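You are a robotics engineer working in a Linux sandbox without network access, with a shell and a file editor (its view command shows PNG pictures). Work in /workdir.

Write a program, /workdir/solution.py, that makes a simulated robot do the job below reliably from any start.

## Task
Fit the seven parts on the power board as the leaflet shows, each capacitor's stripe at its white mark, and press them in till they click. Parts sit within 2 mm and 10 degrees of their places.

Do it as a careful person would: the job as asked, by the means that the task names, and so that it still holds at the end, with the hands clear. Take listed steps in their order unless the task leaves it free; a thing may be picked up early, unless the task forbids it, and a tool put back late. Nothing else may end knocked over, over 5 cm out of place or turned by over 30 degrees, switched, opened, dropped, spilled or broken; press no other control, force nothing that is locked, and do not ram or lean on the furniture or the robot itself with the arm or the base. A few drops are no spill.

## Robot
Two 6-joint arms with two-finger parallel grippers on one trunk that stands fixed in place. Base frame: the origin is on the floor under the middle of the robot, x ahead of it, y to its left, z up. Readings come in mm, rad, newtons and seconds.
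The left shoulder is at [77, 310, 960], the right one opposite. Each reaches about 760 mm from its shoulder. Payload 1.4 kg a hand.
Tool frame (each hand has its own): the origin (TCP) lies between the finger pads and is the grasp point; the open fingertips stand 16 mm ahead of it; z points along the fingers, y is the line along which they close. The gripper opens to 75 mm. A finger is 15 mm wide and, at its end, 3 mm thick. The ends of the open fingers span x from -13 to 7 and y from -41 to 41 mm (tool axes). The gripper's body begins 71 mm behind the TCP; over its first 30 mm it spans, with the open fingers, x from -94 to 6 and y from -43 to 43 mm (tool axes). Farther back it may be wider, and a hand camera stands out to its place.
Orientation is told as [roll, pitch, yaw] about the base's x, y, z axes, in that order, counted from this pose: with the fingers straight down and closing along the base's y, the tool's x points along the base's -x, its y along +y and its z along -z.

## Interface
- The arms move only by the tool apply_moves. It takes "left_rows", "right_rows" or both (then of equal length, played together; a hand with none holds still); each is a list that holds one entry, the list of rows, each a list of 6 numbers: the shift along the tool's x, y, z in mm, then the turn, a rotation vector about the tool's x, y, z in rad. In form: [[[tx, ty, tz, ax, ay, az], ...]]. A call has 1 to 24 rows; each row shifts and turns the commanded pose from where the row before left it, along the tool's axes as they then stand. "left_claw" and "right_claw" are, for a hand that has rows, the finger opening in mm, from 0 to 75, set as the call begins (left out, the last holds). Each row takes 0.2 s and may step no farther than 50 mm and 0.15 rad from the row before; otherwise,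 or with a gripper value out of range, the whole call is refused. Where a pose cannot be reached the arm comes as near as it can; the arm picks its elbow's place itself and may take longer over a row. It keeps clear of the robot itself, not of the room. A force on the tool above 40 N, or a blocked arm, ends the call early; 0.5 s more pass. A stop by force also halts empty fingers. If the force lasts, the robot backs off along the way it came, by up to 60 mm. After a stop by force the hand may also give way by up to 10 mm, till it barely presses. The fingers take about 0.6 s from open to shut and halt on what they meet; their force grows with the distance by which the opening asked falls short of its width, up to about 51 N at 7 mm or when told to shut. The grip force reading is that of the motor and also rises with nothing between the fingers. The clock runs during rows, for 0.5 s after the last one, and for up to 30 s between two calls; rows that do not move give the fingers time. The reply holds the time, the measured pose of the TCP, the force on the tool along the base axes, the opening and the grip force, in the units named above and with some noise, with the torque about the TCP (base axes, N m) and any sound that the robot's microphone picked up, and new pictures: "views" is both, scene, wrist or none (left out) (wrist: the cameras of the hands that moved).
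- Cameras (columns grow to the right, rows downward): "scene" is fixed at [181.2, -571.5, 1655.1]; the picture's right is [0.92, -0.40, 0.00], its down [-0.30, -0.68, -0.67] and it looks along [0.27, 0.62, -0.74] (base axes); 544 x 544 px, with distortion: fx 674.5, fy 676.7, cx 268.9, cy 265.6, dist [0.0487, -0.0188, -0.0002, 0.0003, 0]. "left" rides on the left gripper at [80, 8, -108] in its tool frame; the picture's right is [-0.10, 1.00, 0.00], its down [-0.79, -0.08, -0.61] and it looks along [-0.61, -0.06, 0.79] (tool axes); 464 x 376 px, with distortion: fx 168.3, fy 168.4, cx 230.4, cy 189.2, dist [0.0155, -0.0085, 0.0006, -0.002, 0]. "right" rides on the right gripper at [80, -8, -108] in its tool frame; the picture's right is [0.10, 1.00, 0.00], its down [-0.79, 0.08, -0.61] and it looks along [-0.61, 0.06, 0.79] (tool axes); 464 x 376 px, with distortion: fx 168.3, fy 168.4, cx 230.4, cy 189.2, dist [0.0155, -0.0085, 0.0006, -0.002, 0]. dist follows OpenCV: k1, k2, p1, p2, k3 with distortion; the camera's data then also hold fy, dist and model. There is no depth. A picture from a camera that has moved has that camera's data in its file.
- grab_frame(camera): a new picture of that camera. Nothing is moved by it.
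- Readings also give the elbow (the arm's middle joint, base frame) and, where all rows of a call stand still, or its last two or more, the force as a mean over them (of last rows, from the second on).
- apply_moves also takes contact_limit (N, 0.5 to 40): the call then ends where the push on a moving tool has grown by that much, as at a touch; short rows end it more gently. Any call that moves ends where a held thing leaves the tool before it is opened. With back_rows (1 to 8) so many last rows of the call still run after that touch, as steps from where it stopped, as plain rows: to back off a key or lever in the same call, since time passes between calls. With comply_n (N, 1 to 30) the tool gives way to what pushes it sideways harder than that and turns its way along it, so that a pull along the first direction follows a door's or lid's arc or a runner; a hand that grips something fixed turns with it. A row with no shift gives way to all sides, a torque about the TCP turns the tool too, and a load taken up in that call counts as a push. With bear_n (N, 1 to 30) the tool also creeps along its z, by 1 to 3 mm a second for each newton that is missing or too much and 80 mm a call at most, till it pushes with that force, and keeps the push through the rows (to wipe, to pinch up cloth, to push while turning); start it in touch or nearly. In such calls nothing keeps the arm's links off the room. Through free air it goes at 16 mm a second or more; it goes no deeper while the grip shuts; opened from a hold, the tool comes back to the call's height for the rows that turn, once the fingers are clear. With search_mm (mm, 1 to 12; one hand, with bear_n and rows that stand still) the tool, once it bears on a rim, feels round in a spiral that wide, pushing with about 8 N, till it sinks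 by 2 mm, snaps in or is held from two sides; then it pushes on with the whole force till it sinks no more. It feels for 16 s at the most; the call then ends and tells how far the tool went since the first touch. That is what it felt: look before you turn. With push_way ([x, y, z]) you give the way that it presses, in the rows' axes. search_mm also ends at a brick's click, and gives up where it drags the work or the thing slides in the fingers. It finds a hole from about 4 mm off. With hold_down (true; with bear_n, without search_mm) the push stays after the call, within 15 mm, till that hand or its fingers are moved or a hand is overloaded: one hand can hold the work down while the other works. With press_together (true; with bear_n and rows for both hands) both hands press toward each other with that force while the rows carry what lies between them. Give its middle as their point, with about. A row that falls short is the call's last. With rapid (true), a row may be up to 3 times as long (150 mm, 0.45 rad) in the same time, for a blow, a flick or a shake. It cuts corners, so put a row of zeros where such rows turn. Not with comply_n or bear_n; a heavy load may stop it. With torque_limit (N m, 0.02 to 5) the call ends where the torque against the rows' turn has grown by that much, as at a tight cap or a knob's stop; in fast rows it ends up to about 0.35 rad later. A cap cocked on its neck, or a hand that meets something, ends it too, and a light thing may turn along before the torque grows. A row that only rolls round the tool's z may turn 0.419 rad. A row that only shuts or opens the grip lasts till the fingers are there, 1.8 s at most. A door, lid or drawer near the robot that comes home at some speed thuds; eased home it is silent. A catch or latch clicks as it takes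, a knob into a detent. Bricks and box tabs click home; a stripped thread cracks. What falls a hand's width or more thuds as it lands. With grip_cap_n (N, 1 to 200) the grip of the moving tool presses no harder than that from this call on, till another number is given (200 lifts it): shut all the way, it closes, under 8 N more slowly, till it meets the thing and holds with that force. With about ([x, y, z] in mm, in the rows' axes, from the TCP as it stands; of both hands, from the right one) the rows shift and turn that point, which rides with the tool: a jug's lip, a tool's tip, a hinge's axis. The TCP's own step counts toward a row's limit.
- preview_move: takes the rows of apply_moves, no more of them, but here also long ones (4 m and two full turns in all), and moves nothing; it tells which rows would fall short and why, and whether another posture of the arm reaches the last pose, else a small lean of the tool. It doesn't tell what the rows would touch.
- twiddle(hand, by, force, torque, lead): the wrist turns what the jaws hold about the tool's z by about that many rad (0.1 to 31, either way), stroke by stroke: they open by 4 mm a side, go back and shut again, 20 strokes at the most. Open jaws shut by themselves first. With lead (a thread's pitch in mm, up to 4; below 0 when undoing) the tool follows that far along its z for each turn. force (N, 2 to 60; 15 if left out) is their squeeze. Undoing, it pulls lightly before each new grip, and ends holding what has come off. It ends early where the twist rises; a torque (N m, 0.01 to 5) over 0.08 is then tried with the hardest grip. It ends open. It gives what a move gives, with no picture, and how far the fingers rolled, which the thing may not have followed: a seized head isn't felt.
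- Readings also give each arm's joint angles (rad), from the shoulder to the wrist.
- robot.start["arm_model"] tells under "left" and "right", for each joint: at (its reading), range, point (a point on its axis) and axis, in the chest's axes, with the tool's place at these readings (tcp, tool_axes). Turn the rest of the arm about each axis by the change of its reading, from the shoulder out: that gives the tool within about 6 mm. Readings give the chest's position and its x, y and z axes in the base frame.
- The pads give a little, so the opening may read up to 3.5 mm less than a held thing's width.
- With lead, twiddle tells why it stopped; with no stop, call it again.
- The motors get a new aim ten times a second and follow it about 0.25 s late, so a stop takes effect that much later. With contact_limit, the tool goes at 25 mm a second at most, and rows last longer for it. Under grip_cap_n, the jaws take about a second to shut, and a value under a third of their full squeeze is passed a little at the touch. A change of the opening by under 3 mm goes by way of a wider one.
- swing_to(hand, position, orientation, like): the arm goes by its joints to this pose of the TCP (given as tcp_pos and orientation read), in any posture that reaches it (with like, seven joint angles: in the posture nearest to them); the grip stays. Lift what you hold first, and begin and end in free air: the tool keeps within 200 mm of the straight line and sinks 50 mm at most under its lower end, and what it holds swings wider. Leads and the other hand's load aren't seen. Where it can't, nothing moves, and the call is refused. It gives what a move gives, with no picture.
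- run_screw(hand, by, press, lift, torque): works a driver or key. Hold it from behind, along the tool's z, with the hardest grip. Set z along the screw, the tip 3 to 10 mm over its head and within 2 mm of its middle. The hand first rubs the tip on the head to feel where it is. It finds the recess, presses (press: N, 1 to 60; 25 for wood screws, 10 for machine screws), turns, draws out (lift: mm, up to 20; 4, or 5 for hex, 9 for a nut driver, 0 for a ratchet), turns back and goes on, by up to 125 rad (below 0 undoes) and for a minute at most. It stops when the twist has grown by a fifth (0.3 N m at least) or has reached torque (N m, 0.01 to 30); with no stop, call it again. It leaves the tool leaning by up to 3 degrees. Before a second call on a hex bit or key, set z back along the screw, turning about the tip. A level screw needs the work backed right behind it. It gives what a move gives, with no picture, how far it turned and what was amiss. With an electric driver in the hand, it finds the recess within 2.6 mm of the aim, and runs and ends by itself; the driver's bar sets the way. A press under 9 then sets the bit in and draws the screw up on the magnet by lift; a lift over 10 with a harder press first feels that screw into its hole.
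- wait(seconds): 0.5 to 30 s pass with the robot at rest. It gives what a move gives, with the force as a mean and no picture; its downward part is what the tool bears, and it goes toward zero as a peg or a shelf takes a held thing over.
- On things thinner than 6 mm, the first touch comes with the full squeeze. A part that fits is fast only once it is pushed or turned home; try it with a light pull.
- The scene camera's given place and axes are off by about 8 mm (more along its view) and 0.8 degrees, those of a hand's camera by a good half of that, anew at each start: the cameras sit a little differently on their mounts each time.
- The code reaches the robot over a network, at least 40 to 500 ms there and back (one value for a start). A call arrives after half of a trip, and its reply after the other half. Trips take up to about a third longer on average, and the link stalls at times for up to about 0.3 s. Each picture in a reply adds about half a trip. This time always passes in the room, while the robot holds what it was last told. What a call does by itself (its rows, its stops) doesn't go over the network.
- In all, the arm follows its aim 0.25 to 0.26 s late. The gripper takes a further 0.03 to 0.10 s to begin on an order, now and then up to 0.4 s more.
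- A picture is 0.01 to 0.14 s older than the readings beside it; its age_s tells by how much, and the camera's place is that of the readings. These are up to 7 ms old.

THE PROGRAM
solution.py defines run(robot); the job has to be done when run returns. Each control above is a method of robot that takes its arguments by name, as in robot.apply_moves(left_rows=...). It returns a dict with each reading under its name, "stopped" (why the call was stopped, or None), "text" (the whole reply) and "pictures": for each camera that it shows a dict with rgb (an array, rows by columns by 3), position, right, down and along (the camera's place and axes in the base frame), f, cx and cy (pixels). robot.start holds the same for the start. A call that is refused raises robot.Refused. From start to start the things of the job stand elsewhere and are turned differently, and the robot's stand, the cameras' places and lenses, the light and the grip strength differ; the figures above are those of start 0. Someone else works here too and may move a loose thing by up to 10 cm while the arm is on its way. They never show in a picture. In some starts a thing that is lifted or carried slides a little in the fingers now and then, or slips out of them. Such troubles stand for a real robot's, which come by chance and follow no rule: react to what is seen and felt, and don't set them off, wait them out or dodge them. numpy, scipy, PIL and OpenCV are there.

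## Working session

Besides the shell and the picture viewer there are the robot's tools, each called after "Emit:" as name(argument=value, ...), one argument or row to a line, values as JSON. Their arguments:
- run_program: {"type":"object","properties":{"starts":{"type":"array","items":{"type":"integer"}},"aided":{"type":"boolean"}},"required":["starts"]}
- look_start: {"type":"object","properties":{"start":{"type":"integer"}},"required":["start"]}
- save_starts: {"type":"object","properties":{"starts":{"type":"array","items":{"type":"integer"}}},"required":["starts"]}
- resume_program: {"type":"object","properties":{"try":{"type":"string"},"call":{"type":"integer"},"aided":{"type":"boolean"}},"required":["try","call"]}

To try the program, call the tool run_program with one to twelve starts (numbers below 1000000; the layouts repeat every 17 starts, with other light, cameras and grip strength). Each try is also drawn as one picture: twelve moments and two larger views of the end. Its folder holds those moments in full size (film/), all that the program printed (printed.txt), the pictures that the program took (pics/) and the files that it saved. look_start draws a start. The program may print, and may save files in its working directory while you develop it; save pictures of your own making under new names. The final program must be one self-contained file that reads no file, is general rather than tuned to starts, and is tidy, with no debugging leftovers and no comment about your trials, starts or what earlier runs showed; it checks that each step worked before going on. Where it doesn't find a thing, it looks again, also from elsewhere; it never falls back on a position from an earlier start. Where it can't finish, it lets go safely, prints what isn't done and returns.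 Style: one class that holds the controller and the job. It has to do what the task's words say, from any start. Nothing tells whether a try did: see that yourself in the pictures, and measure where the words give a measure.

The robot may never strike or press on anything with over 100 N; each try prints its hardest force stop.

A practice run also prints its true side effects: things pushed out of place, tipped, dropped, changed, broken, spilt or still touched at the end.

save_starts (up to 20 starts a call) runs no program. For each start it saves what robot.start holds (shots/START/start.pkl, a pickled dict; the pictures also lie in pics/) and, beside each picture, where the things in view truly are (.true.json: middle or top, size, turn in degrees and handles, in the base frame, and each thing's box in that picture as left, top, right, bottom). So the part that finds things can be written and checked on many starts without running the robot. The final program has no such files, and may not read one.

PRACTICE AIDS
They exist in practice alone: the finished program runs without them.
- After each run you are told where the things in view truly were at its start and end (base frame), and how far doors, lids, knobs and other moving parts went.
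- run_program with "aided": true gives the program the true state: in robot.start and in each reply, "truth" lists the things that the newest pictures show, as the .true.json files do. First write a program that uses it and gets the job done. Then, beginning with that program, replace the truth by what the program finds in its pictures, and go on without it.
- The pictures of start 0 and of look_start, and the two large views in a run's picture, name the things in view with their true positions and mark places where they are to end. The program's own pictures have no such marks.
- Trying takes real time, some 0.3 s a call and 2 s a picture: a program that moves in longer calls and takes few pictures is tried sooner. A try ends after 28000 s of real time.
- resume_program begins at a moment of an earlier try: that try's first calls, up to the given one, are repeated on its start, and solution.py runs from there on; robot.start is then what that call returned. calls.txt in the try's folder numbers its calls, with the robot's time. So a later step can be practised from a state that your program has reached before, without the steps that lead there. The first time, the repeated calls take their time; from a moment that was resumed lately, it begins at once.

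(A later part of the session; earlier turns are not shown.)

```bash
cd /workdir; for s in 1777 1779; do echo == $s; awk '/===== large/{p=1} p' runs/020_start$s/out.txt | grep -v 'sight\|approach\|spot\|clos\|pressed\|MODE' | sed 's/large capacitor//' | cut -c1-170; done | head -130
```

```text
== 1777
674 =====  44.37
674 PICK  right 3.45 seat 22.00 76.36 [ 0.33 -0.37 -0.87]
684 confirm  [ 1.78 -1.88 -0.72  0.02 -0.09 -0.46] miss 0.10 0.10 1321 -7573.99 [0] vs [ 1.2 -1.  -0.5] yaw 154/154 tilt 0/0
688 confirm  [-0.21  0.05  0.04 -0.06  0.11 -0.33] miss 0.09 0.06 1583 -9756.64 [0] vs [ 0.9 -0.9 -0.5] yaw 154/154 tilt 0/0
698 PLAN  right 2.10 seat 84.0753868790483
705 grip right  [ 0.53  0.34 -1.64  5.84 -0.49 10.81] miss 0.07 1598 -1763.20 vs [-1.6  3.4  0.3] yaw -103/-91 tilt 1/0
705 CYCLE  0 [-0.  0.  0.] [0. 0. 0.]
717   rubbed [-1.16 -1.46  2.58 -0.16  0.09 -1.97] [-0.5  0.3  0.8] []
718 grip right  [ 0.57  0.85 -2.36  1.3  -3.15  4.75] miss 0.23 1617 -1171.58 vs [-1.7  1.3 -0.6] yaw -84/-80 tilt 1/2
718 stand  before [-0.47 -2.03  3.95 -0.59 -1.51 -2.69] after [-0.97 -2.66  4.56 -0.82  1.33  4.81] False
718 CYCLE  1 [-0.  0.  0.] [-0.28 -1.22  0.  ]
727   rubbed [ 0.15 -0.18  3.02 -0.2   0.01 -4.16] [-0.4 -0.5  3.5] []
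729 grip right  [ 1.04  0.67 -2.76  3.86 -1.85  8.37] miss 0.14 1623 -1460.33 vs [-1.5  0.3 -1.3] yaw -95/-87 tilt 3/5
729 stand  before [ 1.14  0.45  4.41 -0.6  -1.59 -4.87] after [ 2.13  0.37  4.6  -0.51 -2.97 -9.28] False
729 CYCLE  2 [-0.13  0.07  0.  ] [ 0.41 -0.95  0.  ]
740   rubbed [-0.36 -1.25  2.54 -0.45 -0.06 -1.72] [-4.  -2.5  1.7] []
741 grip right  [ 0.71  0.9  -3.03  0.86 -3.8   3.67] miss 0.20 1639 -1241.64 vs [-2.5  1.8 -0.6] yaw -85/-83 tilt 1/3
741 stand  before [-0.05 -0.88  3.91 -0.89 -1.65 -2.44] after [-0.81 -1.    4.28 -0.69  0.32  3.13] False
741 CYCLE  3 [0.01 0.03 0.  ] [ 0.37 -1.47  0.  ]
750   rubbed [-1.28 -0.05  3.77 -0.02  0.39 -4.14] [2.9 1.9 3.6] []
751 grip right  [ 0.7   0.7  -2.46  3.59 -1.67  7.53] miss 0.10 1621 -1465.62 vs [-1.7  0.4 -1.6] yaw -96/-88 tilt 4/5
751 stand  before [-0.95  0.87  5.11 -0.41 -1.22 -4.85] after [-0.52  1.05  4.62 -0.6  -3.39 -9.56] False
751 CYCLE  4 [0.67 0.38 0.  ] [-0.2  -0.95  0.  ]
760   rubbed [-0.3   0.16  2.92 -0.    0.13 -4.3 ] [-1.9 -1.5  2.1] []
762 grip right  [ 0.5   0.89 -2.53  1.93 -2.9   5.25] miss 0.23 1626 -1283.27 vs [-1.5  0.8 -0.8] yaw -88/-83 tilt 1/3
762 stand  before [ 0.61  0.52  4.32 -0.41 -1.47 -5.01] after [ 0.06  0.42  4.47 -0.35 -0.19 -2.21] False
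762 CYCLE  5 [-0.65  0.44  0.  ] [ 0.17 -0.64  0.  ]
771   rubbed [-0.05  1.41  3.51  0.06  0.14 -4.24] [2.4 0.7 3.8] []
772 grip right  [ 0.01  0.86 -1.92  2.21 -2.43  5.4 ] miss 0.18 1594 -1341.41 vs [-1.3  3.2 -0.9] yaw -89/-84 tilt 2/5
772 stand  before [ 0.47  1.46  4.86 -0.41 -1.45 -4.96] after [-0.03  1.72  4.52 -0.41 -1.95 -5.22] False
772 CYCLE  6 [-0.24  0.75  0.  ] [0.45 0.23 0.  ]
783   rubbed [-0.87 -5.    2.61 -0.99  0.03 -1.83] [-3.  -1.9  2. ] []
785 grip right  [ 1.13  0.75 -3.16  1.93 -2.43  5.01] miss 0.16 1641 -1233.51 vs [-1.4  0.9 -0.2] yaw -85/-81 tilt 2/5
785 stand  before [-0.73 -5.87  4.01 -1.58 -1.51 -2.55] after [ 0.76 -6.25  4.64 -1.64 -1.48 -2.08] False
785 CYCLE  7 [ 1.85 -1.6   0.  ] [ 0.01 -3.29  0.  ]
794   rubbed [-1.62  2.1   3.75  0.39  0.49 -4.1 ] [ 0.2 -0.1  2.5] []
795 grip right  [ 0.04  0.85 -1.91  3.2  -2.17  7.67] miss 0.20 1598 -1342.43 vs [-1.5  2.3 -1.7] yaw -94/-87 tilt 2/4
795 stand  before [-0.9   4.81  5.12  0.01 -1.12 -4.81] after [-2.32  5.21  4.48 -0.2  -1.28 -7.77] False
797 !!! the  doesn't go into its holes
812 inspect  [ 1.1  -0.15 -0.18 -2.18  2.99 -6.19] sd [0.42 0.15 0.63 0.43 0.41 0.52] miss 0.08 2543 [-2595, -2328, -2056, -2447, -1927, -1577, -1862, -1844, -1727, -2197
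824 inspect  [-0.05  0.04  0.24  0.39 -0.03  0.84] sd [0.36 0.15 0.54 0.36 0.49 0.55] miss 0.07 3648 [-3908, -3932, -3922, -3549, -3447, -2376, -2699, -3160, -3129, -2928
824 PLAN  right 3.96 seat 85.35556057586109
831 grip right  [ 0.51 -0.29 -1.05  4.95 -0.99  8.44] miss 0.07 1622 -1795.02 vs [-0.8 -0.6  1.6] yaw -100/-89 tilt 1/1
831 CYCLE  0 [-0. -0.  0.] [0. 0. 0.]
840   rubbed [-1.5   1.31  4.85  0.18  0.57 -4.06] [2.9 1.5 2.8] []
841 grip right  [-1.27  0.2   0.17  0.37 -4.29  2.57] miss 0.29 1609 -1139.05 vs [-2.4  3.2 -1.1] yaw -83/-80 tilt 4/0
841 stand  before [-1.5   1.31  4.85  0.18  0.57 -4.06] after [-4.66  1.28  4.73  0.16  4.01  3.32] False
841 CYCLE  1 [0. 0. 0.] [-0.9   0.78  0.  ]
847 ~~ ['heard: snap']
851   rubbed [-3.41  1.28 -0.45 -0.12  1.01 -3.71] [-0.5 -0.5  1.9] ['snap']
854 released 40.40 18 ['snap']
861 END 50.86 275 304 MB
== 1779
668 =====  45.59
668 PICK  right 3.53 seat 22.00 70.85 [ 0.43 -0.25 -0.87]
673 confirm  [ 0.95 -1.78 -0.66  0.15 -0.04 -0.6 ] miss 0.12 0.06 1298 -7473.32 [0] vs [ -7.2 -15.2  -1.4] yaw 173/176 tilt 1/0
677 confirm  [-0.36 -0.05  0.51 -0.06 -0.05 -0.02] miss 0.10 0.06 1585 -8822.58 [0] vs [ -7.5 -15.2  -0.8] yaw 173/176 tilt 0/0
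689 PLAN  right 2.12 seat 66.06798422896054
699 grip right  [-0.38  0.5  -1.1   3.71 -0.79  6.93] miss 0.09 1618 -1625.39 vs [-4.1 -8.4  1.2] yaw -99/-88 tilt 1/0
699 CYCLE  0 [-0. -0.  0.] [0. 0. 0.]
708   rubbed [ 0.99 -1.01  2.31 -0.69 -0.27 -3.81] [2.3 1.7 3.4] []
711 grip right  [-0.99  0.96 -1.07 -1.68 -3.41 -0.22] miss 0.20 1605 -1291.63 vs [-6.  -8.1 -4.6] yaw -82/-80 tilt 4/1
711 stand  before [ 0.46 -1.22  4.49 -1.96  0.24 -3.63] after [-0.98 -1.57  4.8  -2.13  3.23  5.2 ] False
711 CYCLE  1 [-0.  0.  0.] [ 0.28 -0.73  0.  ]
720   rubbed [ 1.26 -3.29  2.45 -1.26 -0.24 -3.7 ] [1.1 0.3 3.2] []
721 grip right  [ 0.85  0.23 -2.48  4.69 -0.83  7.71] miss 0.09 1637 -1381.62 vs [-3.4 -8.4 -0.6] yaw -101/-89 tilt 3/3
721 stand  before [ 0.46 -2.77  4.66 -2.53  0.27 -3.51] after [  3.67  -3.04   5.13  -1.87  -2.94 -13.48] False
721 CYCLE  2 [-0.02 -0.09  0.  ] [ 0.55 -2.4   0.  ]
733   rubbed [ 3.36 -4.26  2.14 -1.11 -0.55 -2.03] [-1.7 -1.3 -0.3] []
735 grip right  [-0.02  0.85 -2.3  -2.17 -3.5  -0.62] miss 0.15 1632 -1338.57 vs [-2.5 -6.4  0.3] yaw -81/-80 tilt 5/2
735 stand  before [ 2.28 -2.09  4.33 -2.38 -0.04 -1.84] after [ 0.45 -2.77  4.65 -3.28  3.32  8.72] False
735 CYCLE  3 [ 0.11 -0.18  0.  ] [ 1.92 -3.65  0.  ]
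747   rubbed [ 1.83 -3.75  2.9  -1.06 -0.17 -1.66] [1.5 1.7 5.1] []
748 grip right  [ 0.99  0.28 -2.71  5.59 -1.15 10.74] miss 0.11 1651 -1463.02 vs [-2.5 -7.4 -1.4] yaw -104/-88 tilt 3/3
748 stand  before [-0.62 -0.3   5.08 -2.32  0.38 -1.48] after [  1.32  -0.2    5.01  -1.89  -2.44 -15.14] False
748 CYCLE  4 [ 0.01 -0.16  0.  ] [ 1.55 -3.83  0.  ]
760   rubbed [-1.9   3.46 13.24  1.02  0.75 -1.74] [-1.7 -1.6  1.5] []
761 grip right  [-7.74  0.92  9.47  5.23  0.77  9.52] miss 0.29 1371 -764.36 vs [ 6.7 11.2 -2.7] yaw -88/-74 tilt 2/1
763 !!! the  has shifted in the fingers
773 inspect  [ 5.28  0.05 -5.81 -2.7   6.41 -5.1 ] sd [0.38 0.18 0.58 0.89 0.6  1.19] miss 0.17 3859 [-2892, -2891, -2804, -2535, -2476, -2573, -2718, -2612, -2290] [0, 1
786 inspect  [ 2.03 -0.17 -3.9  -3.84 -8.57 -5.44] sd [0.4  0.15 0.6  0.3  0.28 0.45] miss 0.09 3929 [-4354, -4367, -3896, -2494, -3931, -1757, -2062, -2815, -2359, -2440
786 PLAN  right 2.19 seat 68.4265140086346
793 grip right  [ 0.22 -0.2  -1.07  2.12 -0.14  5.11] miss 0.09 1623 -1566.79 vs [-4.3 -9.   0.3] yaw -96/-89 tilt 2/1
793 CYCLE  0 [ 0. -0.  0.] [0. 0. 0.]
802   rubbed [ 1.41 -3.87  3.5  -0.75 -0.07 -3.8 ] [ 0.7 -0.9  3.3] []
803 grip right  [ 1.56 -0.48 -3.28  3.34 -1.7   7.93] miss 0.11 1647 -1516.93 vs [ -4.8 -10.9  -0.7] yaw -94/-83 tilt 1/1
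803 stand  before [ 1.37 -3.74  3.17 -0.93  0.53 -3.55] after [ 3.13 -4.16  4.47 -0.61  2.07 -6.62] True
803 CYCLE  1 [0. 0. 0.] [ 0.82 -2.24  0.  ]
815   rubbed [ 3.64 -3.59  5.21 -1.   -0.42 -1.87] [-4.5 -2.2  2.1] []
816 grip right  [ 0.4   0.02 -1.98 -1.21 -2.28  0.84] miss 0.12 1635 -1391.27 vs [-0.  -4.7 -0.4] yaw -83/-80 tilt 2/2
816 stand  before [ 2.82 -1.35  5.21 -1.   -0.42 -1.87] after [ 0.93 -1.51  4.56 -1.52  0.4   6.51] False
816 CYCLE  2 [ 0.33 -0.22  0.  ] [ 2.51 -3.05  0.  ]
825   rubbed [ 0.48 -3.3   4.89 -0.72 -0.24 -3.86] [1.7 1.  2. ] []
826 grip right  [ 0.89 -0.29 -2.13  1.91 -1.1   4.72] miss 0.09 1640 -1302.80 vs [-3.8 -8.9 -1.7] yaw -95/-88 tilt 1/3
826 stand  before [-2.03 -0.25  4.89 -0.72 -0.24 -3.86] after [-1.04 -0.13  4.83 -0.3  -1.71 -8.74] False
826 CYCLE  3 [-0.19  0.17  0.  ] [ 1.3 -3.2  0. ]
837   rubbed [ 3.08 -2.34  4.44 -0.58  0.03 -1.71] [ 0.  -0.4 -0.2] []
839 grip right  [ 1.24 -0.09 -2.62 -0.91 -1.52  1.4 ] miss 0.19 1661 -1363.98 vs [-3.6 -8.2 -0.7] yaw -87/-84 tilt 2/1
839 stand  before [ 1.78  0.86  4.44 -0.58  0.03 -1.71] after [ 2.03  0.29  4.71 -1.29  0.77  2.54] False
839 CYCLE  4 [0.91 0.39 0.  ] [ 2.37 -2.69  0.  ]
851   rubbed [ 1.38 -3.06  4.13 -0.73 -0.13 -1.7 ] [-0.7 -0.3  0. ] []
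852 grip right  [ 1.41 -0.19 -3.16 -0.23 -2.47  2.06] miss 0.10 1649 -1295.58 vs [ -4.5 -10.   -1. ] yaw -94/-91 tilt 1/2
852 stand  before [-0.99 -0.38  4.13 -0.73 -0.13 -1.7 ] after [-0.8  -0.26  4.54 -0.07  0.63 -2.6 ] False
852 CYCLE  5 [-0.61 -0.45  0.  ] [ 1.77 -2.91  0.  ]
861   rubbed [ 1.2  -0.28  6.22 -0.4   0.08 -3.77] [2.9 2.  3.4] []
862 grip right  [ 0.28 -0.05 -1.12 -0.16 -0.72  2.1 ] miss 0.10 1610 -1317.97 vs [-0.3 -4.8 -1. ] yaw -90/-87 tilt 2/3
862 stand  before [-0.57  2.63  6.22 -0.4   0.08 -3.77] after [-1.91  3.13  4.9  -1.09 -1.54 -3.84] False
862 CYCLE  6 [0.41 0.33 0.  ] [ 1.43 -1.33  0.  ]
874   rubbed [ 1.37 -4.32  2.97 -1.05 -0.04 -1.56] [-4.3 -2.2  1.4] []
876 grip right  [ 2.06 -0.62 -3.74  3.07 -1.77  7.07] miss 0.11 1672 -1400.53 vs [ -4.8 -11.1  -1. ] yaw -98/-88 tilt 1/1
876 stand  before [-0.06 -2.99  2.97 -1.05 -0.04 -1.56] after [ 2.51 -3.3   4.47 -0.16  0.73 -7.47] False
876 CYCLE  7 [-2.44  0.97  0.  ] [ 1.4  -3.13  0.  ]
885   rubbed [ 0.34 -1.68  8.17 -0.3   0.07 -3.86] [-2.3 -1.7  2.2] []
886 grip right  [-0.78 -0.04  0.59  2.54  0.09  6.81] miss 0.08 1570 -1457.86 vs [-0.2 -3.2 -1.1] yaw -92/-83 tilt 2/2
886 stand  before [-1.05  1.45  8.17 -0.3   0.07 -3.86] after [-5.03  2.12  5.6  -1.3  -1.53 -3.38] False
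888 !!! the  doesn't go into its holes
903 inspect  [ 1.52  0.11 -1.68 -2.87 -0.15 -7.67] sd [0.36 0.14 0.52 0.37 0.48 0.5 ] miss 0.09 3428 [-3087, -3089, -3088, -2942, -2418, -2201, -2367, -2405, -2107, -2692
916 inspect  [-0.55 -0.06  0.87  0.12  0.81 -0.08] sd [0.39 0.15 0.68 0.3  0.36 0.47] miss 0.10 3994 [-4976, -4976, -4969, -4635, -4538, -2508, -3004, -3320, -3108, -3137
916 PLAN  right 3.12 seat 67.97256385549169
923 grip right  [ 0.23 -0.1  -0.85  1.24 -0.94  4.86] miss 0.12 1623 -1463.18 vs [-5.5 -7.1  0.1] yaw -96/-90 tilt 2/1
923 CYCLE  0 [-0. -0.  0.] [0. 0. 0.]
933   rubbed [ 2.16 -1.76  3.44 -0.72  0.12 -3.59] [-0.8 -0.8  1.6] []
934 grip right  [ 1.13 -0.31 -2.55  1.44 -2.31  5.55] miss 0.13 1639 -1472.90 vs [ -4.9 -10.1  -0.7] yaw -91/-85 tilt 1/1
934 stand  before [ 2.16 -1.76  3.44 -0.72  0.12 -3.59] after [ 3.35 -2.08  4.51 -0.31  1.43 -4.29] False
934 CYCLE  1 [-0. -0.  0.] [ 1.29 -1.06  0.  ]
946   rubbed [ 2.85 -2.54  4.94 -1.06  0.   -1.51] [0.4 1.4 0.6] []
947 grip right  [ 1.51 -0.26 -2.7   0.24 -1.91  3.46] miss 0.13 1664 -1500.65 vs [-3.4 -9.  -1. ] yaw -89/-84 tilt 1/2
947 stand  before [ 1.56 -1.48  4.94 -1.06  0.   -1.51] after [ 2.01 -1.73  4.91 -1.29 -0.34  0.89] False
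947 CYCLE  2 [0.14 0.01 0.  ] [ 2.23 -1.95  0.  ]
```

```bash
cd /workdir; ls; wc -l src/*; cat src/75_insert*
```

```text
dev
pics
runs
shots
solution.py
src
start0
   217 src/00_head.py
   173 src/10_cam.py
    80 src/20_hand.py
   160 src/30_parts.py
    92 src/35_grasp.py
   345 src/40_fit.py
   114 src/45_map.py
   266 src/50_rig.py
   163 src/60_plan.py
   440 src/65_survey.py
   185 src/68_choose.py
   216 src/70_hold.py
   130 src/75_insert.py
    85 src/80_job.py
  2666 total
    # ------------------------------------------------------------ setting a part into the board

    def hidden_on_board(self, view):
        held = self.held[view.hand]
        return self.hidden_in(view, (), self.seated() + [(held.part.kind, self.tool(view.hand) @ held.grip)])

    def aim_at(self, hand, seat):
        """Holds the part just over its seat and looks. Gives the seat's pose as this hand's camera has it."""
        held = self.held[hand]
        self.straight(hand, shift(z=17) @ self.board @ seat @ inv(held.grip), views="wrist")
        view = self.look(hand)
        seen = self.sight_board(view, hidden=self.hidden_on_board(view))
        self.check_grip(hand, view)
        return (self.camera(view) @ inv(view.on_board) if seen else self.board) @ seat

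    def check_stand(self, view, aim):
        """Tells, from a view of pins that stand beside their holes, by how much the arm missed its aim on the board."""
        held = self.held[view.hand]
        seen = self.match_print(view, hidden=self.hidden_on_board(view))
        board = self.eye(view.hand) @ (inv(seen.on_board) if seen else inv(self.camera(view)) @ self.board)
        miss = (inv(board @ aim) @ held.grip)[:3, 3]
        before = held.grip  #DBG
        if miss[2] > PIN_LENGTH / 2:
            self.check_grip(view.hand, view, board)
        self.log("stand", held.part.kind.name, "before", deg6(twist_of(inv(board @ aim) @ before)), "after", deg6(twist_of(inv(board @ aim) @ held.grip)), bool(seen))  #DBG
        self.keep("stand", view.hand, [view], before, held.grip, held.part.kind.name, board @ aim)  #DBG
        return miss * (1, 1, 0)

    def feel_in(self, hand, seat):
        """Lowers the pins onto the board, rubs them to and fro along a star so that they drop into their holes, and presses.

        Gives the view from before the pressing."""
        held, height = self.held[hand], 3.0
        wiggle = min(0.45 / norm(held.part.kind.tips - held.part.kind.tips.mean(0), axis=1).max(), 5 * DEG)
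        star = STAR @ rot_z(self.chance.uniform(0, 2 * math.pi))
        mode = int(self.reply["clock"] * 10) % 4; height = (3.0, 4.5)[mode // 2]; self.log("MODE", mode)  #DBG
        if mode % 2: star, wiggle = np.array([rot_z(k * 66 * DEG)[:, 0] * np.interp(k, (0, 9, 32), (0.4, 1.3, 0.1)) for k in range(32)]) @ rot_z(self.chance.uniform(0, 7)), 4 * DEG  #DBG
        rows = [(z * UP, 0, np.zeros(3)) for z in np.linspace(12, height, 6)]
        rows += [(2.5 * way + height * UP, wiggle * math.sin(1.37 * k), 0.45 * way - 1.5 * UP) for k, way in enumerate(star)]
        rows += [(np.zeros(3), 0, -push * UP) for push in (3.5, 5)]
        play = self.unknowns[hand][12:18]
        aims, commands, side = [self.joints[hand] + play * self.slack[hand]], [], np.zeros(6)
        for place, yaw, force in rows:
            aims.append(self.joints_near(hand, seat @ pose(rot_z(yaw), place) @ inv(held.grip)) + play * self.slack[hand])
            side = np.clip(side + (aims[-1] - aims[-2]) / 0.001, -1, 1)
            commands.append(self.pushing(hand, aims[-1], seat[:3, 3], seat[:3, :3] @ force) + (DEAD_BAND - play) * side)
        self.drive({hand: commands[:-2]}, 0, views="wrist")
        view = self.look(hand)
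        self.log("  rubbed", deg6(twist_of(inv(seat) @ self.tool(hand) @ held.grip)), self.force(hand), self.heard)  #DBG
        self.drive({hand: commands[-2:]}, 0)
        self.log("  pressed", deg6(twist_of(inv(seat) @ self.tool(hand) @ held.grip)), self.force(hand), self.heard)  #DBG
        return view

    def press(self, hand, point, forces):
        """Presses down at a point with these forces in turn, from where the arm stands."""
        q = self.joints[hand]
        self.drive({hand: [self.pushing(hand, q, point, -force * UP) for force in forces]}, 0)

    def clicked(self):
        """Tells whether the last thing heard is a part snapping in."""
        return bool(self.heard) and self.heard[-1] != "pop"

    def insert(self, hand, seat):
        held = self.held[hand]
        part = held.part
        self.travel(hand, self.joints_near(hand, shift(z=HOVER) @ self.board @ seat @ inv(held.grip)))
        self.heard = []
        try:
            frame, lag = self.aim_at(hand, seat), np.zeros(3)
            for count in range(8):
                x, y, spin = max(count - 1, 0) * self.chance.normal(0, (0.2, 0.2, 0.5 * DEG))
                aside = pose(rot_z(spin), (x, y, 0))
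                self.log("CYCLE", part.kind.name, count, aside[:3, 3], lag)  #DBG
                view = self.feel_in(hand, frame @ aside @ pose(None, -lag))
                if not self.clicked() and (self.tool(hand) @ held.grip)[2, 3] < frame[2, 3] + 0.3:
                    self.press(hand, frame[:3, 3], (8, 11, 14))
                if self.clicked():
                    self.press(hand, frame[:3, 3], (4, 2.5))
                    if self.clicked():
                        return self.let_go(hand, seat)
                lag = np.clip(lag + 0.6 * self.check_stand(view, seat @ aside), -6, 6)
            held.doubt, part.ways = 1.0, [Record(turn=turned, cost=0.0) for turned in [np.eye(4)] + part.kind.twins]
            self.shunned[hand].append(self.joints[hand])
            raise Mishap(f"the {part.kind.name} doesn't go into its holes")
        except Mishap:
            self.lift(hand)
            raise

    def let_go(self, hand, seat):
        """Opens the fingers so that they are as far from the seated part as from its neighbours, and leaves it."""
        held, tool = self.held[hand], shift(z=-3) @ self.tool(hand)
        part, self.held[hand] = held.part, None
        neighbours = np.vstack([carry(inv(tool) @ frame, kind.points) for kind, frame in self.seated()] + [100 * UP])
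        room = max(range(6, 19, 2), key=lambda room: min(finger_distance(neighbours, held.width + room).min(), room / 2 + 1))
        part.pose, part.seated = self.board @ seat, True
        self.set_claw(hand, held.width + room)
        self.log("released", self.opening(hand), room, self.heard)  #DBG
        self.lift(hand)

    def press_home(self, part, force):
        """Presses on a seated part's top with the shut fingers."""
        top = np.r_[part.kind.tips.mean(0)[:2] * 0.5, part.kind.height]
        pokes = np.array([(tool_pose(top, yaw * DEG, pitch * DEG) @ shift(z=-TIP_Z), 0, 100, top)
                          for yaw in range(0, 360, 20) for pitch in (0, 15, 30)], GRASP)
        costs = {hand: self.grasp_costs(hand, part.pose, pokes, 0, HOVER * UP, part) for hand in SIDE}
        hand = min(SIDE, key=lambda hand: costs[hand].min())
        if costs[hand].min() == np.inf:
            raise Mishap(f"no hand gets at the {part.kind.name}'s top")
        target = part.pose @ pokes["tool"][costs[hand].argmin()]
        self.claw[hand] = 0.0
        self.travel(hand, self.joints_near(hand, shift(z=30) @ target))
        try:
            lead = self.approach(hand, shift(z=9) @ target, 16 * UP)
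            way = self.against_friction(hand, [self.joints_near(hand, shift(z=z) @ target) for z in (6, 3, 0)], lead)
            self.drive({hand: way + [self.pushing(hand, way[-1], target[:3, 3], -k / 3 * force * UP) for k in (1, 2, 3)]})
            self.log("PRESSED HOME", part.kind.name, hand, self.clicks, twist_of(inv(target) @ self.tool(hand))[:3], self.force(hand))  #DBG
            self.shunned[hand].append(way[-1])
        finally:
            self.lift(hand)

    def loose(self):
        """How many of the seated parts have popped out again."""
        return max(len(self.seated()) - self.clicks, 0)

    def secure(self, last, force):
        """Presses the seated parts home, from the last one outwards, till as many have snapped in again as have popped out."""
        for part in sorted((part for part in self.parts if part.seated), key=lambda part: math.dist(part.place, last.place)):
            if self.loose():
                self.attempt(self.press_home, part, force)
```

```bash
cd /workdir; cat src/70_hold*; cat src/80_job*
```

```text
    # ------------------------------------------------------------ a part in the hand

    def hand_shot(self, hand, view, step=0.5):
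        """A shot of the part that a hand holds, in that hand's tool frame."""
        held, other = self.held[hand], inv(view.other) @ self.eye(view.hand)
        kind = held.part.kind
        shot = make_shot(view, self.eye(hand) if view.hand == hand else other, carry(held.grip, kind.middle),
                         kind.radius + 9, step)
        shot.cover = np.minimum(self.own_hand(view, shot.rays, 0.8, shot.turned),
                                finger_depth(shot.rays, other @ shot.turned, view.other_opening, 1.5))
        shot.slip = 0.1 if view.hand == hand else 2.5
        return shot

    def line_up(self, view):
        """Corrects where a view has the other hand, by the part that this holds."""
        held = self.held[OTHER[view.hand]]
        for reach in (6, 1.5):
            move = lined_up(held.part.kind, held.grip, self.hand_shot(OTHER[view.hand], view, 0.9), reach)
            view.other = view.other @ pose(None, move)

    def check_grip(self, hand, view, board=None):
        """Follows small shifts of a part in the fingers; after a larger one it has to be inspected anew.

        If its pins stand on the board, given in the tool's frame, that tells how far it is from the camera."""
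        held, loose = self.held[hand], 1 if board is None else 2
        kind = held.part.kind
        prior = holding_prior(kind, held.anchor, 0.8 * loose, 0.015 * loose, 0.1)
        fit = refine(kind, held.grip, [self.hand_shot(hand, view)],
                     prior if board is None else standing_prior(kind, prior, board), (1, 0.5, 0, 0))
        off = apart(kind, fit.pose, held.anchor)
        self.log("grip", hand, kind.name, deg6(off), "miss", fit.miss, fit.area, fit.cost, self.versus(kind, self.tool(hand) @ fit.pose))  #DBG
        self.keep("grip", hand, [view], held.anchor, fit.pose, kind.name)  #DBG
        held.grip, ray = fit.pose, unit(carry(held.anchor, kind.middle) - self.eye(hand)[:3, 3])
        if max(norm(np.cross(off[:3], ray)) / 2.5, abs(off[:3] @ ray) / 4.5, abs(off[4]) / (3.5 * DEG)) > loose:
            held.doubt = 1.0
            raise Mishap(f"the {kind.name} has shifted in the fingers")

    def show(self, hand, side):
        """Turns a side of the held part, given in the tool's frame, to the other hand's camera. Gives both views."""
        held, other = self.held[hand], OTHER[hand]
        tools, costs = self.aloft_poses(hand)
        costs = (costs - 4 * tools[:, :3, :3] @ side @ unit((-0.3, -0.8 * SIDE[hand], 0.55))
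                 + 0.4 * abs(self.rough_joints(hand, tools) - self.joints[hand]).max(1))
        for q in (self.joints_for(hand, tools[k]) for k in np.argsort(costs)[:30]):
            if q is not None and self.room_gap(self.stance(hand, q)) > 20:
                self.travel(hand, q, views="wrist")
                break
        own, tool = self.look(hand), self.tool(hand)
        centre, facing = carry(tool @ held.grip, held.part.kind.middle), tool[:3, :3] @ side

        def cost(eye):
            way, radius = unit(eye - centre), held.part.kind.radius
            behind = centre - way * np.arange(radius + 12, 300, 8)[:, None]
            near_hand = hand_distance(carry(inv(tool), behind), hand, held.width) - radius
            near_fixture = min(box_distance(carry(box.back, behind), box.half).min() for box in self.fixtures.values())
            return (norm(eye - centre) / 70 - 4 * way @ facing + 1.5 * ramp(-near_hand.min(), -5, radius)
                    + 0.5 * ramp(-near_fixture, -40, 0))

        q = self.viewpoint(other, centre, cost, (95, 115, 145), (10, 25, 40, 55), held.part.kind.radius + 2)
        if q is None:
            self.shunned[hand].append(self.joints[hand])
            raise Mishap(f"the {other} hand's camera gets no view of the {held.part.kind.name}")
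        self.travel(other, q, views="wrist")
        view = self.look(other)
        self.park(other)
        self.line_up(view)
        return [own, view]

    def inspect(self, hand):
        """Shows the held part to the other hand's camera till it is sure how the part sits in the fingers."""
        held = self.held[hand]
        part, kind, seen = held.part, held.part.kind, [unit(self.eye(hand)[:3, 3])]
        for _ in range(4):
            ratings = ((SIDES @ np.transpose(seen)).max(1) + 0.6 * SIDES[:, 1] ** 2 + 4 * ramp(-SIDES[:, 2], 0.2, 0.8)
                       + 2 * kind.round * SIDES @ held.grip[:3, 1])
            views = self.show(hand, SIDES[ratings.argmin()])
            seen.append(unit((inv(views[1].other) @ self.eye(OTHER[hand]))[:3, 3] - carry(held.grip, kind.middle)))
            shots, fits = [self.hand_shot(hand, view) for view in views], []
            ways = part.ways + [Record(turn=twin, cost=SURE) for twin in kind.twins]
            for way, lean in itertools.product(ways, (0, -0.25, 0.25) if held.doubt >= 1 else [0]):
                anchor = held.grip @ way.turn
                hold = pinch_of(kind, anchor)
                if (way is ways[0] or not lean) and hold.width == held.width:
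                    anchor = centred(kind, anchor)
                    prior = holding_prior(kind, anchor, 0.8 + 2 * held.doubt, 0.02 + 0.2 * held.doubt, 0.4)
                    fits.append(refine(kind, nudged(kind, anchor, lean * np.eye(6)[4]), shots, prior, (2, 1, 0.5, 0, 0)))
                    fits[-1].cost += way.cost
            best = weigh(part, fits)
            self.log("inspect", kind.name, deg6(apart(kind, best.pose, held.grip)), "sd", deg6(np.sqrt(np.diag(best.spread))), "miss", best.miss, best.area, [int(fit.cost) for fit in fits], [int(way.cost) for way in part.ways], best.slips[1], self.versus(kind, self.tool(hand) @ best.pose))  #DBG
            self.keep("inspect", hand, views, held.grip, best.pose, kind.name)  #DBG
            held.grip = held.anchor = best.pose
            stripe_seen = not kind.round or best.pose[:3, 2] @ best.spread[3:, 3:] @ best.pose[:3, 2] < (3 * DEG) ** 2
            if stripe_seen and len(part.ways) == 1:
                break
        if not stripe_seen:
            raise Mishap(f"the {kind.name}'s stripe isn't to be seen")
        held.doubt = 0.0

    # ------------------------------------------------------------ taking and giving

    def confirm(self, part, views):
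        """Checks in new views that a part still lies in its place. Gives its pose as they tell it."""
        kind, before = part.kind, part.pose
        centre = carry(before, kind.middle)
        older = [view for view, _, _ in self.views_of(centre, part.views, 2)]
        shots = [self.table_shot(view, centre, kind.radius + 9, 0.65, part) for view in views[::-1] + older]
        for number, shot in enumerate(shots):
            shot.slip = 0.3 if number < len(views) else 2.0
        fits = [refine(kind, before @ way.turn, shots, lying_prior(kind, 0.02, 1.0), (2, 1, 0.5, 0, 0))
                for way in (part.ways if len(views) == 1 else part.ways[:1])]
        for fit, way in zip(fits, part.ways):
            fit.alone = compare(kind, pose(None, fit.slips[0]) @ fit.pose, shots[0], slopes=False)
            fit.cost = way.cost + EVIDENCE * fit.alone.cost
        best = weigh(part, fits) if len(views) == 1 else fits[0]
        self.log("confirm", kind.name, deg6(apart(kind, best.pose, before)), "miss", best.miss, best.alone.miss, best.alone.area, best.alone.cost, [int(way.cost) for way in part.ways], self.versus(kind, best.pose))  #DBG
        self.keep("confirm", views[0].hand, views[-1:], before, best.pose, kind.name)  #DBG
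        if best.alone.area > 80 and best.alone.cost > -0.5 * best.alone.area:
            raise Moved(f"the {kind.name} isn't where it was")
        part.pose = best.pose
        if norm(turn_of(followed(kind, np.eye(4), before, best.pose))) > 25 * DEG:
            raise Mishap(f"the {kind.name} lies otherwise than it seemed")
        if best.miss + best.alone.miss > 0.5 and part.doubted < 2:
            part.doubted += 1
            raise Mishap(f"it isn't clear how the {kind.name} lies")
        return best.pose

    def offered(self, hand, views):
        """The pose of the part that the other hand holds out, as this hand's new views tell it."""
        held = self.held[OTHER[hand]]
        kind = held.part.kind
        if len(views) == 1:
            self.line_up(views[0])
        else:
            views[-1].other = inv(self.tool(hand)) @ self.camera(views[0]) @ inv(self.eye(hand)) @ views[0].other
        shots = [self.hand_shot(OTHER[hand], view) for view in views]
        for shot in shots:
            shot.slip = 0.3
        trust = trusting(2.2, 2.2, 2.2, 0.015, 0.015, 0.015)
        fit = refine(kind, held.grip, shots, lambda frame: (apart(kind, frame, held.grip), trust), (1.5, 1, 0.5, 0, 0))
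        self.log("offered", kind.name, deg6(apart(kind, fit.pose, held.grip)), "lined", twist_of(inv(self.tool(OTHER[hand])) @ self.tool(hand) @ views[-1].other)[:3], "sd", np.sqrt(np.diag(fit.spread))[:3], "miss", fit.miss, fit.area, fit.cost)  #DBG
        self.keep("offered", OTHER[hand], views[-1:], held.grip, fit.pose, kind.name)  #DBG
        return self.tool(hand) @ views[-1].other @ fit.pose

    def close_on(self, hand, hold):
        """Shuts the fingers, gently at first. Tells whether they have the part by this pinch."""
        self.set_claw(hand, 0, 5, grip_cap_n=6)
        self.log("closing", hand, self.opening(hand), hold.width)  #DBG
        self.set_claw(hand, 0, 2, grip_cap_n=hold.force)
        self.log("closed", hand, self.opening(hand), hold.width, self.reply[hand + "_gripper_force"], self.force(hand))  #DBG
        return abs(self.opening(hand) + 1.0 - hold.width) < 2.0

    def take(self, part, hand, grasp, frame, locate):
        """Grips a part that is expected at frame; locate tells its pose from new views."""
        kind, target, lead, views = part.kind, frame @ grasp["tool"], 0.0, []
        hold = pinch_of(kind, inv(grasp["tool"]))
        self.claw[hand] = hold.width + APPROACH_ROOM
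        self.travel(hand, self.joints_near(hand, target @ shift(z=-STAND_OFF)), views="wrist")
        try:
            for short in (13, 0):
                views.append(self.look(hand))
                seen = locate(views)
                target, frame = followed(kind, target, frame, seen), seen
                lead = self.approach(hand, target @ shift(z=-short), -16 * target[:3, 2], lead, 2 if short else 3)
            if not self.close_on(hand, hold):
                self.shunned[hand].append(self.joints[hand])
                self.set_claw(hand, hold.width + APPROACH_ROOM)
                raise Mishap(f"the {hand} hand's fingers missed the {kind.name}")
        except Mishap:
            self.straight(hand, target @ shift(z=-STAND_OFF))
            raise
        grip = centred(kind, inv(self.tool(hand)) @ frame)
        self.held[hand] = Record(part=part, width=hold.width, grip=grip, anchor=grip, upward=frame[2, :3], doubt=0.0)

    def pick(self, part):
        options = {hand: self.pick_options(part, hand, part.pose) for hand in SIDE}
        plan = self.plan(part, options, True)
        if plan is None:
            self.forget([self.hand_for(part.pose[:3, 3])])
            raise Mishap(f"no hand gets at the {part.kind.name}")
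        hand, kind = plan.hand, part.kind
        self.log("PICK", kind.name, hand, plan.cost, "seat" if plan.seat is not None else "pass" if plan.take is not None else "lay", options[hand][0][plan.number]["width"], options[hand][0][plan.number]["area"], (part.pose @ options[hand][0][plan.number]["tool"])[:3, 2])  #DBG
        try:
            self.take(part, hand, options[hand][0][plan.number], part.pose, functools.partial(self.confirm, part))
        except Mishap as mishap:
            part.pose, part.last_seen = None, carry(part.pose, kind.middle)
            if isinstance(mishap, Moved) and part.last_seen[2] > BLOCK_Z:
                self.forget([self.hand_for(part.last_seen)])
            raise
        upright, part.pose = part.pose[2, 2] > 0.99, None
        self.held[hand].doubt = 0.05 * any(kind.round or way.cost < SURE / 3 for way in part.ways[1:]) if upright else 0.3
        self.lift(hand, step=6.0)

    def hand_over(self, hand, plan):
        held, other = self.held[hand], OTHER[hand]
        self.travel(hand, plan.joints, views="wrist")
        self.check_grip(hand, self.look(hand))
        try:
            self.take(held.part, other, plan.take, self.tool(hand) @ held.grip, functools.partial(self.offered, other))
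        except Mishap:
            self.shunned[hand].append(plan.joints)
            held.doubt = 0.3
            raise
        self.held[hand], self.held[other].doubt = None, 0.1
        self.set_claw(hand, held.width + RELEASE_ROOM)
        self.withdraw(hand)

    def lay_down(self, hand, frame):
        held = self.held[hand]
        target = frame @ inv(held.grip)
        self.travel(hand, self.joints_near(hand, shift(z=HOVER) @ target))
        self.approach(hand, target, 16 * UP, self.approach(hand, shift(z=10) @ target, 16 * UP, tries=2), 1)
        self.held[hand], held.part.last_seen = None, carry(frame, held.part.kind.middle)
        held.part.laid_down += 1
        self.set_claw(hand, held.width + RELEASE_ROOM)
        self.lift(hand)

    # ------------------------------------------------------------ the job

    def prepare_job(self):
        self.chance = np.random.default_rng(0)
        self.grasps = {kind.name: grasps_of(kind) for kind in (JACK, CHOKE, SMALL_CAP, TRANSFORMER, HEAT_SINK, LARGE_CAP)}
        self.held = {hand: None for hand in SIDE}
        self.shunned = {hand: [] for hand in SIDE}
        self.parts = [Record(kind=kind, place=place, pose=None, last_seen=None, seated=False,
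                             laid_down=0, doubted=0, searches=0) for kind, place in LEAFLET]
        self.white = {hand: np.full(3, 255.0) for hand in SIDE}
        self.fixtures = dict(SURROUNDINGS)
        self.open_table = np.zeros((len(MAP_Y), len(MAP_X)), bool)
        self.rest_joints = {hand: inverse(hand, tool_pose((265, 400 * side, 960), 0, 15 * DEG)) for hand, side in SIDE.items()}
        self.aloft = np.tile(np.eye(4), (12000, 1, 1))
        self.aloft[:, :3, :3] = Rotation.from_quat(self.chance.normal(size=(12000, 4))).as_matrix()
        self.aloft[:, :3, 3] = self.chance.uniform((300, -120, 855), (420, 120, 960), (12000, 3))

    def advance(self, part):
        """Takes a part one step on its way into the board."""
        hand = self.holder(part)
        if hand is None and part.pose is None:
            self.find_again(part)
        elif hand is None:
            self.pick(part)
        elif self.held[hand].doubt:
            self.inspect(hand)
        else:
            plan = self.plan(part, {hand: (grasp_of(part.kind, self.held[hand].grip)[None], np.zeros(1))}, True)
            self.log("PLAN", part.kind.name, hand, plan.cost, "seat" if plan.seat is not None else ("pass", plan.take["width"], plan.take["area"], self.passing_costs(hand, grasp_of(part.kind, self.held[hand].grip), plan.take[None])) if plan.take is not None else "lay", grasp_of(part.kind, self.held[hand].grip)["area"])  #DBG
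            if plan.seat is not None:
                self.insert(hand, plan.seat)
            elif plan.take is not None:
                self.hand_over(hand, plan)
            else:
                self.lay_down(hand, self.best_laying(hand))

    def attempt(self, step, *arguments):
        """Tells whether a step worked, and prints why if it didn't."""
        try:
            step(*arguments)
        except (Mishap, self.robot.Refused) as mishap:
            print(f"Setback: {mishap}.")
            self.log("!!!", mishap)  #DBG
            return False
        return True

    def fit(self, part):
        self.shunned, setbacks = {hand: [] for hand in SIDE}, 0
        self.log("=====", part.kind.name, time.process_time())  #DBG
        for _ in range(40):
            setbacks += not self.attempt(self.advance, part)
            if part.seated or setbacks > SETBACKS or part.searches > 1 and part.pose is None and not self.holder(part):
                break
            if self.reply["clock"] > LIMIT: break  #DBG
        for hand in SIDE:
            if self.held[hand]:
                self.attempt(self.put_away, hand)
        if part.seated:
            self.secure(part, 8)

    def put_away(self, hand):
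        frames, costs = self.laying_options(hand, on_pins=True)
        if costs.min() == np.inf:
            raise Mishap(f"the {hand} hand can't lay its part down")
        self.lay_down(hand, frames[costs.argmin()])

    def run(self):
        if any(self.attempt(self.survey) for _ in range(2)):
            self.attempt(self.find_parts, list(SIDE))
            for part in self.parts:
                if self.reply["clock"] > LIMIT: break  #DBG
                if not any(self.held.values()):
                    self.fit(part)
            if not any(self.held.values()):
                self.secure(self.parts[-1], 11)
            for hand in list(SIDE) * 2:
                self.attempt(self.park, hand)
        undone = [part.kind.name for part in self.parts if not part.seated]
        print("Not fitted: " + ", ".join(undone) + "." if undone else "All seven parts sit in the board.")
        if self.loose():
            print(f"Not pressed home: {self.loose()} of the parts in the board popped up and didn't click again.")


def run(robot):
    BoardFitter(robot).run()
```

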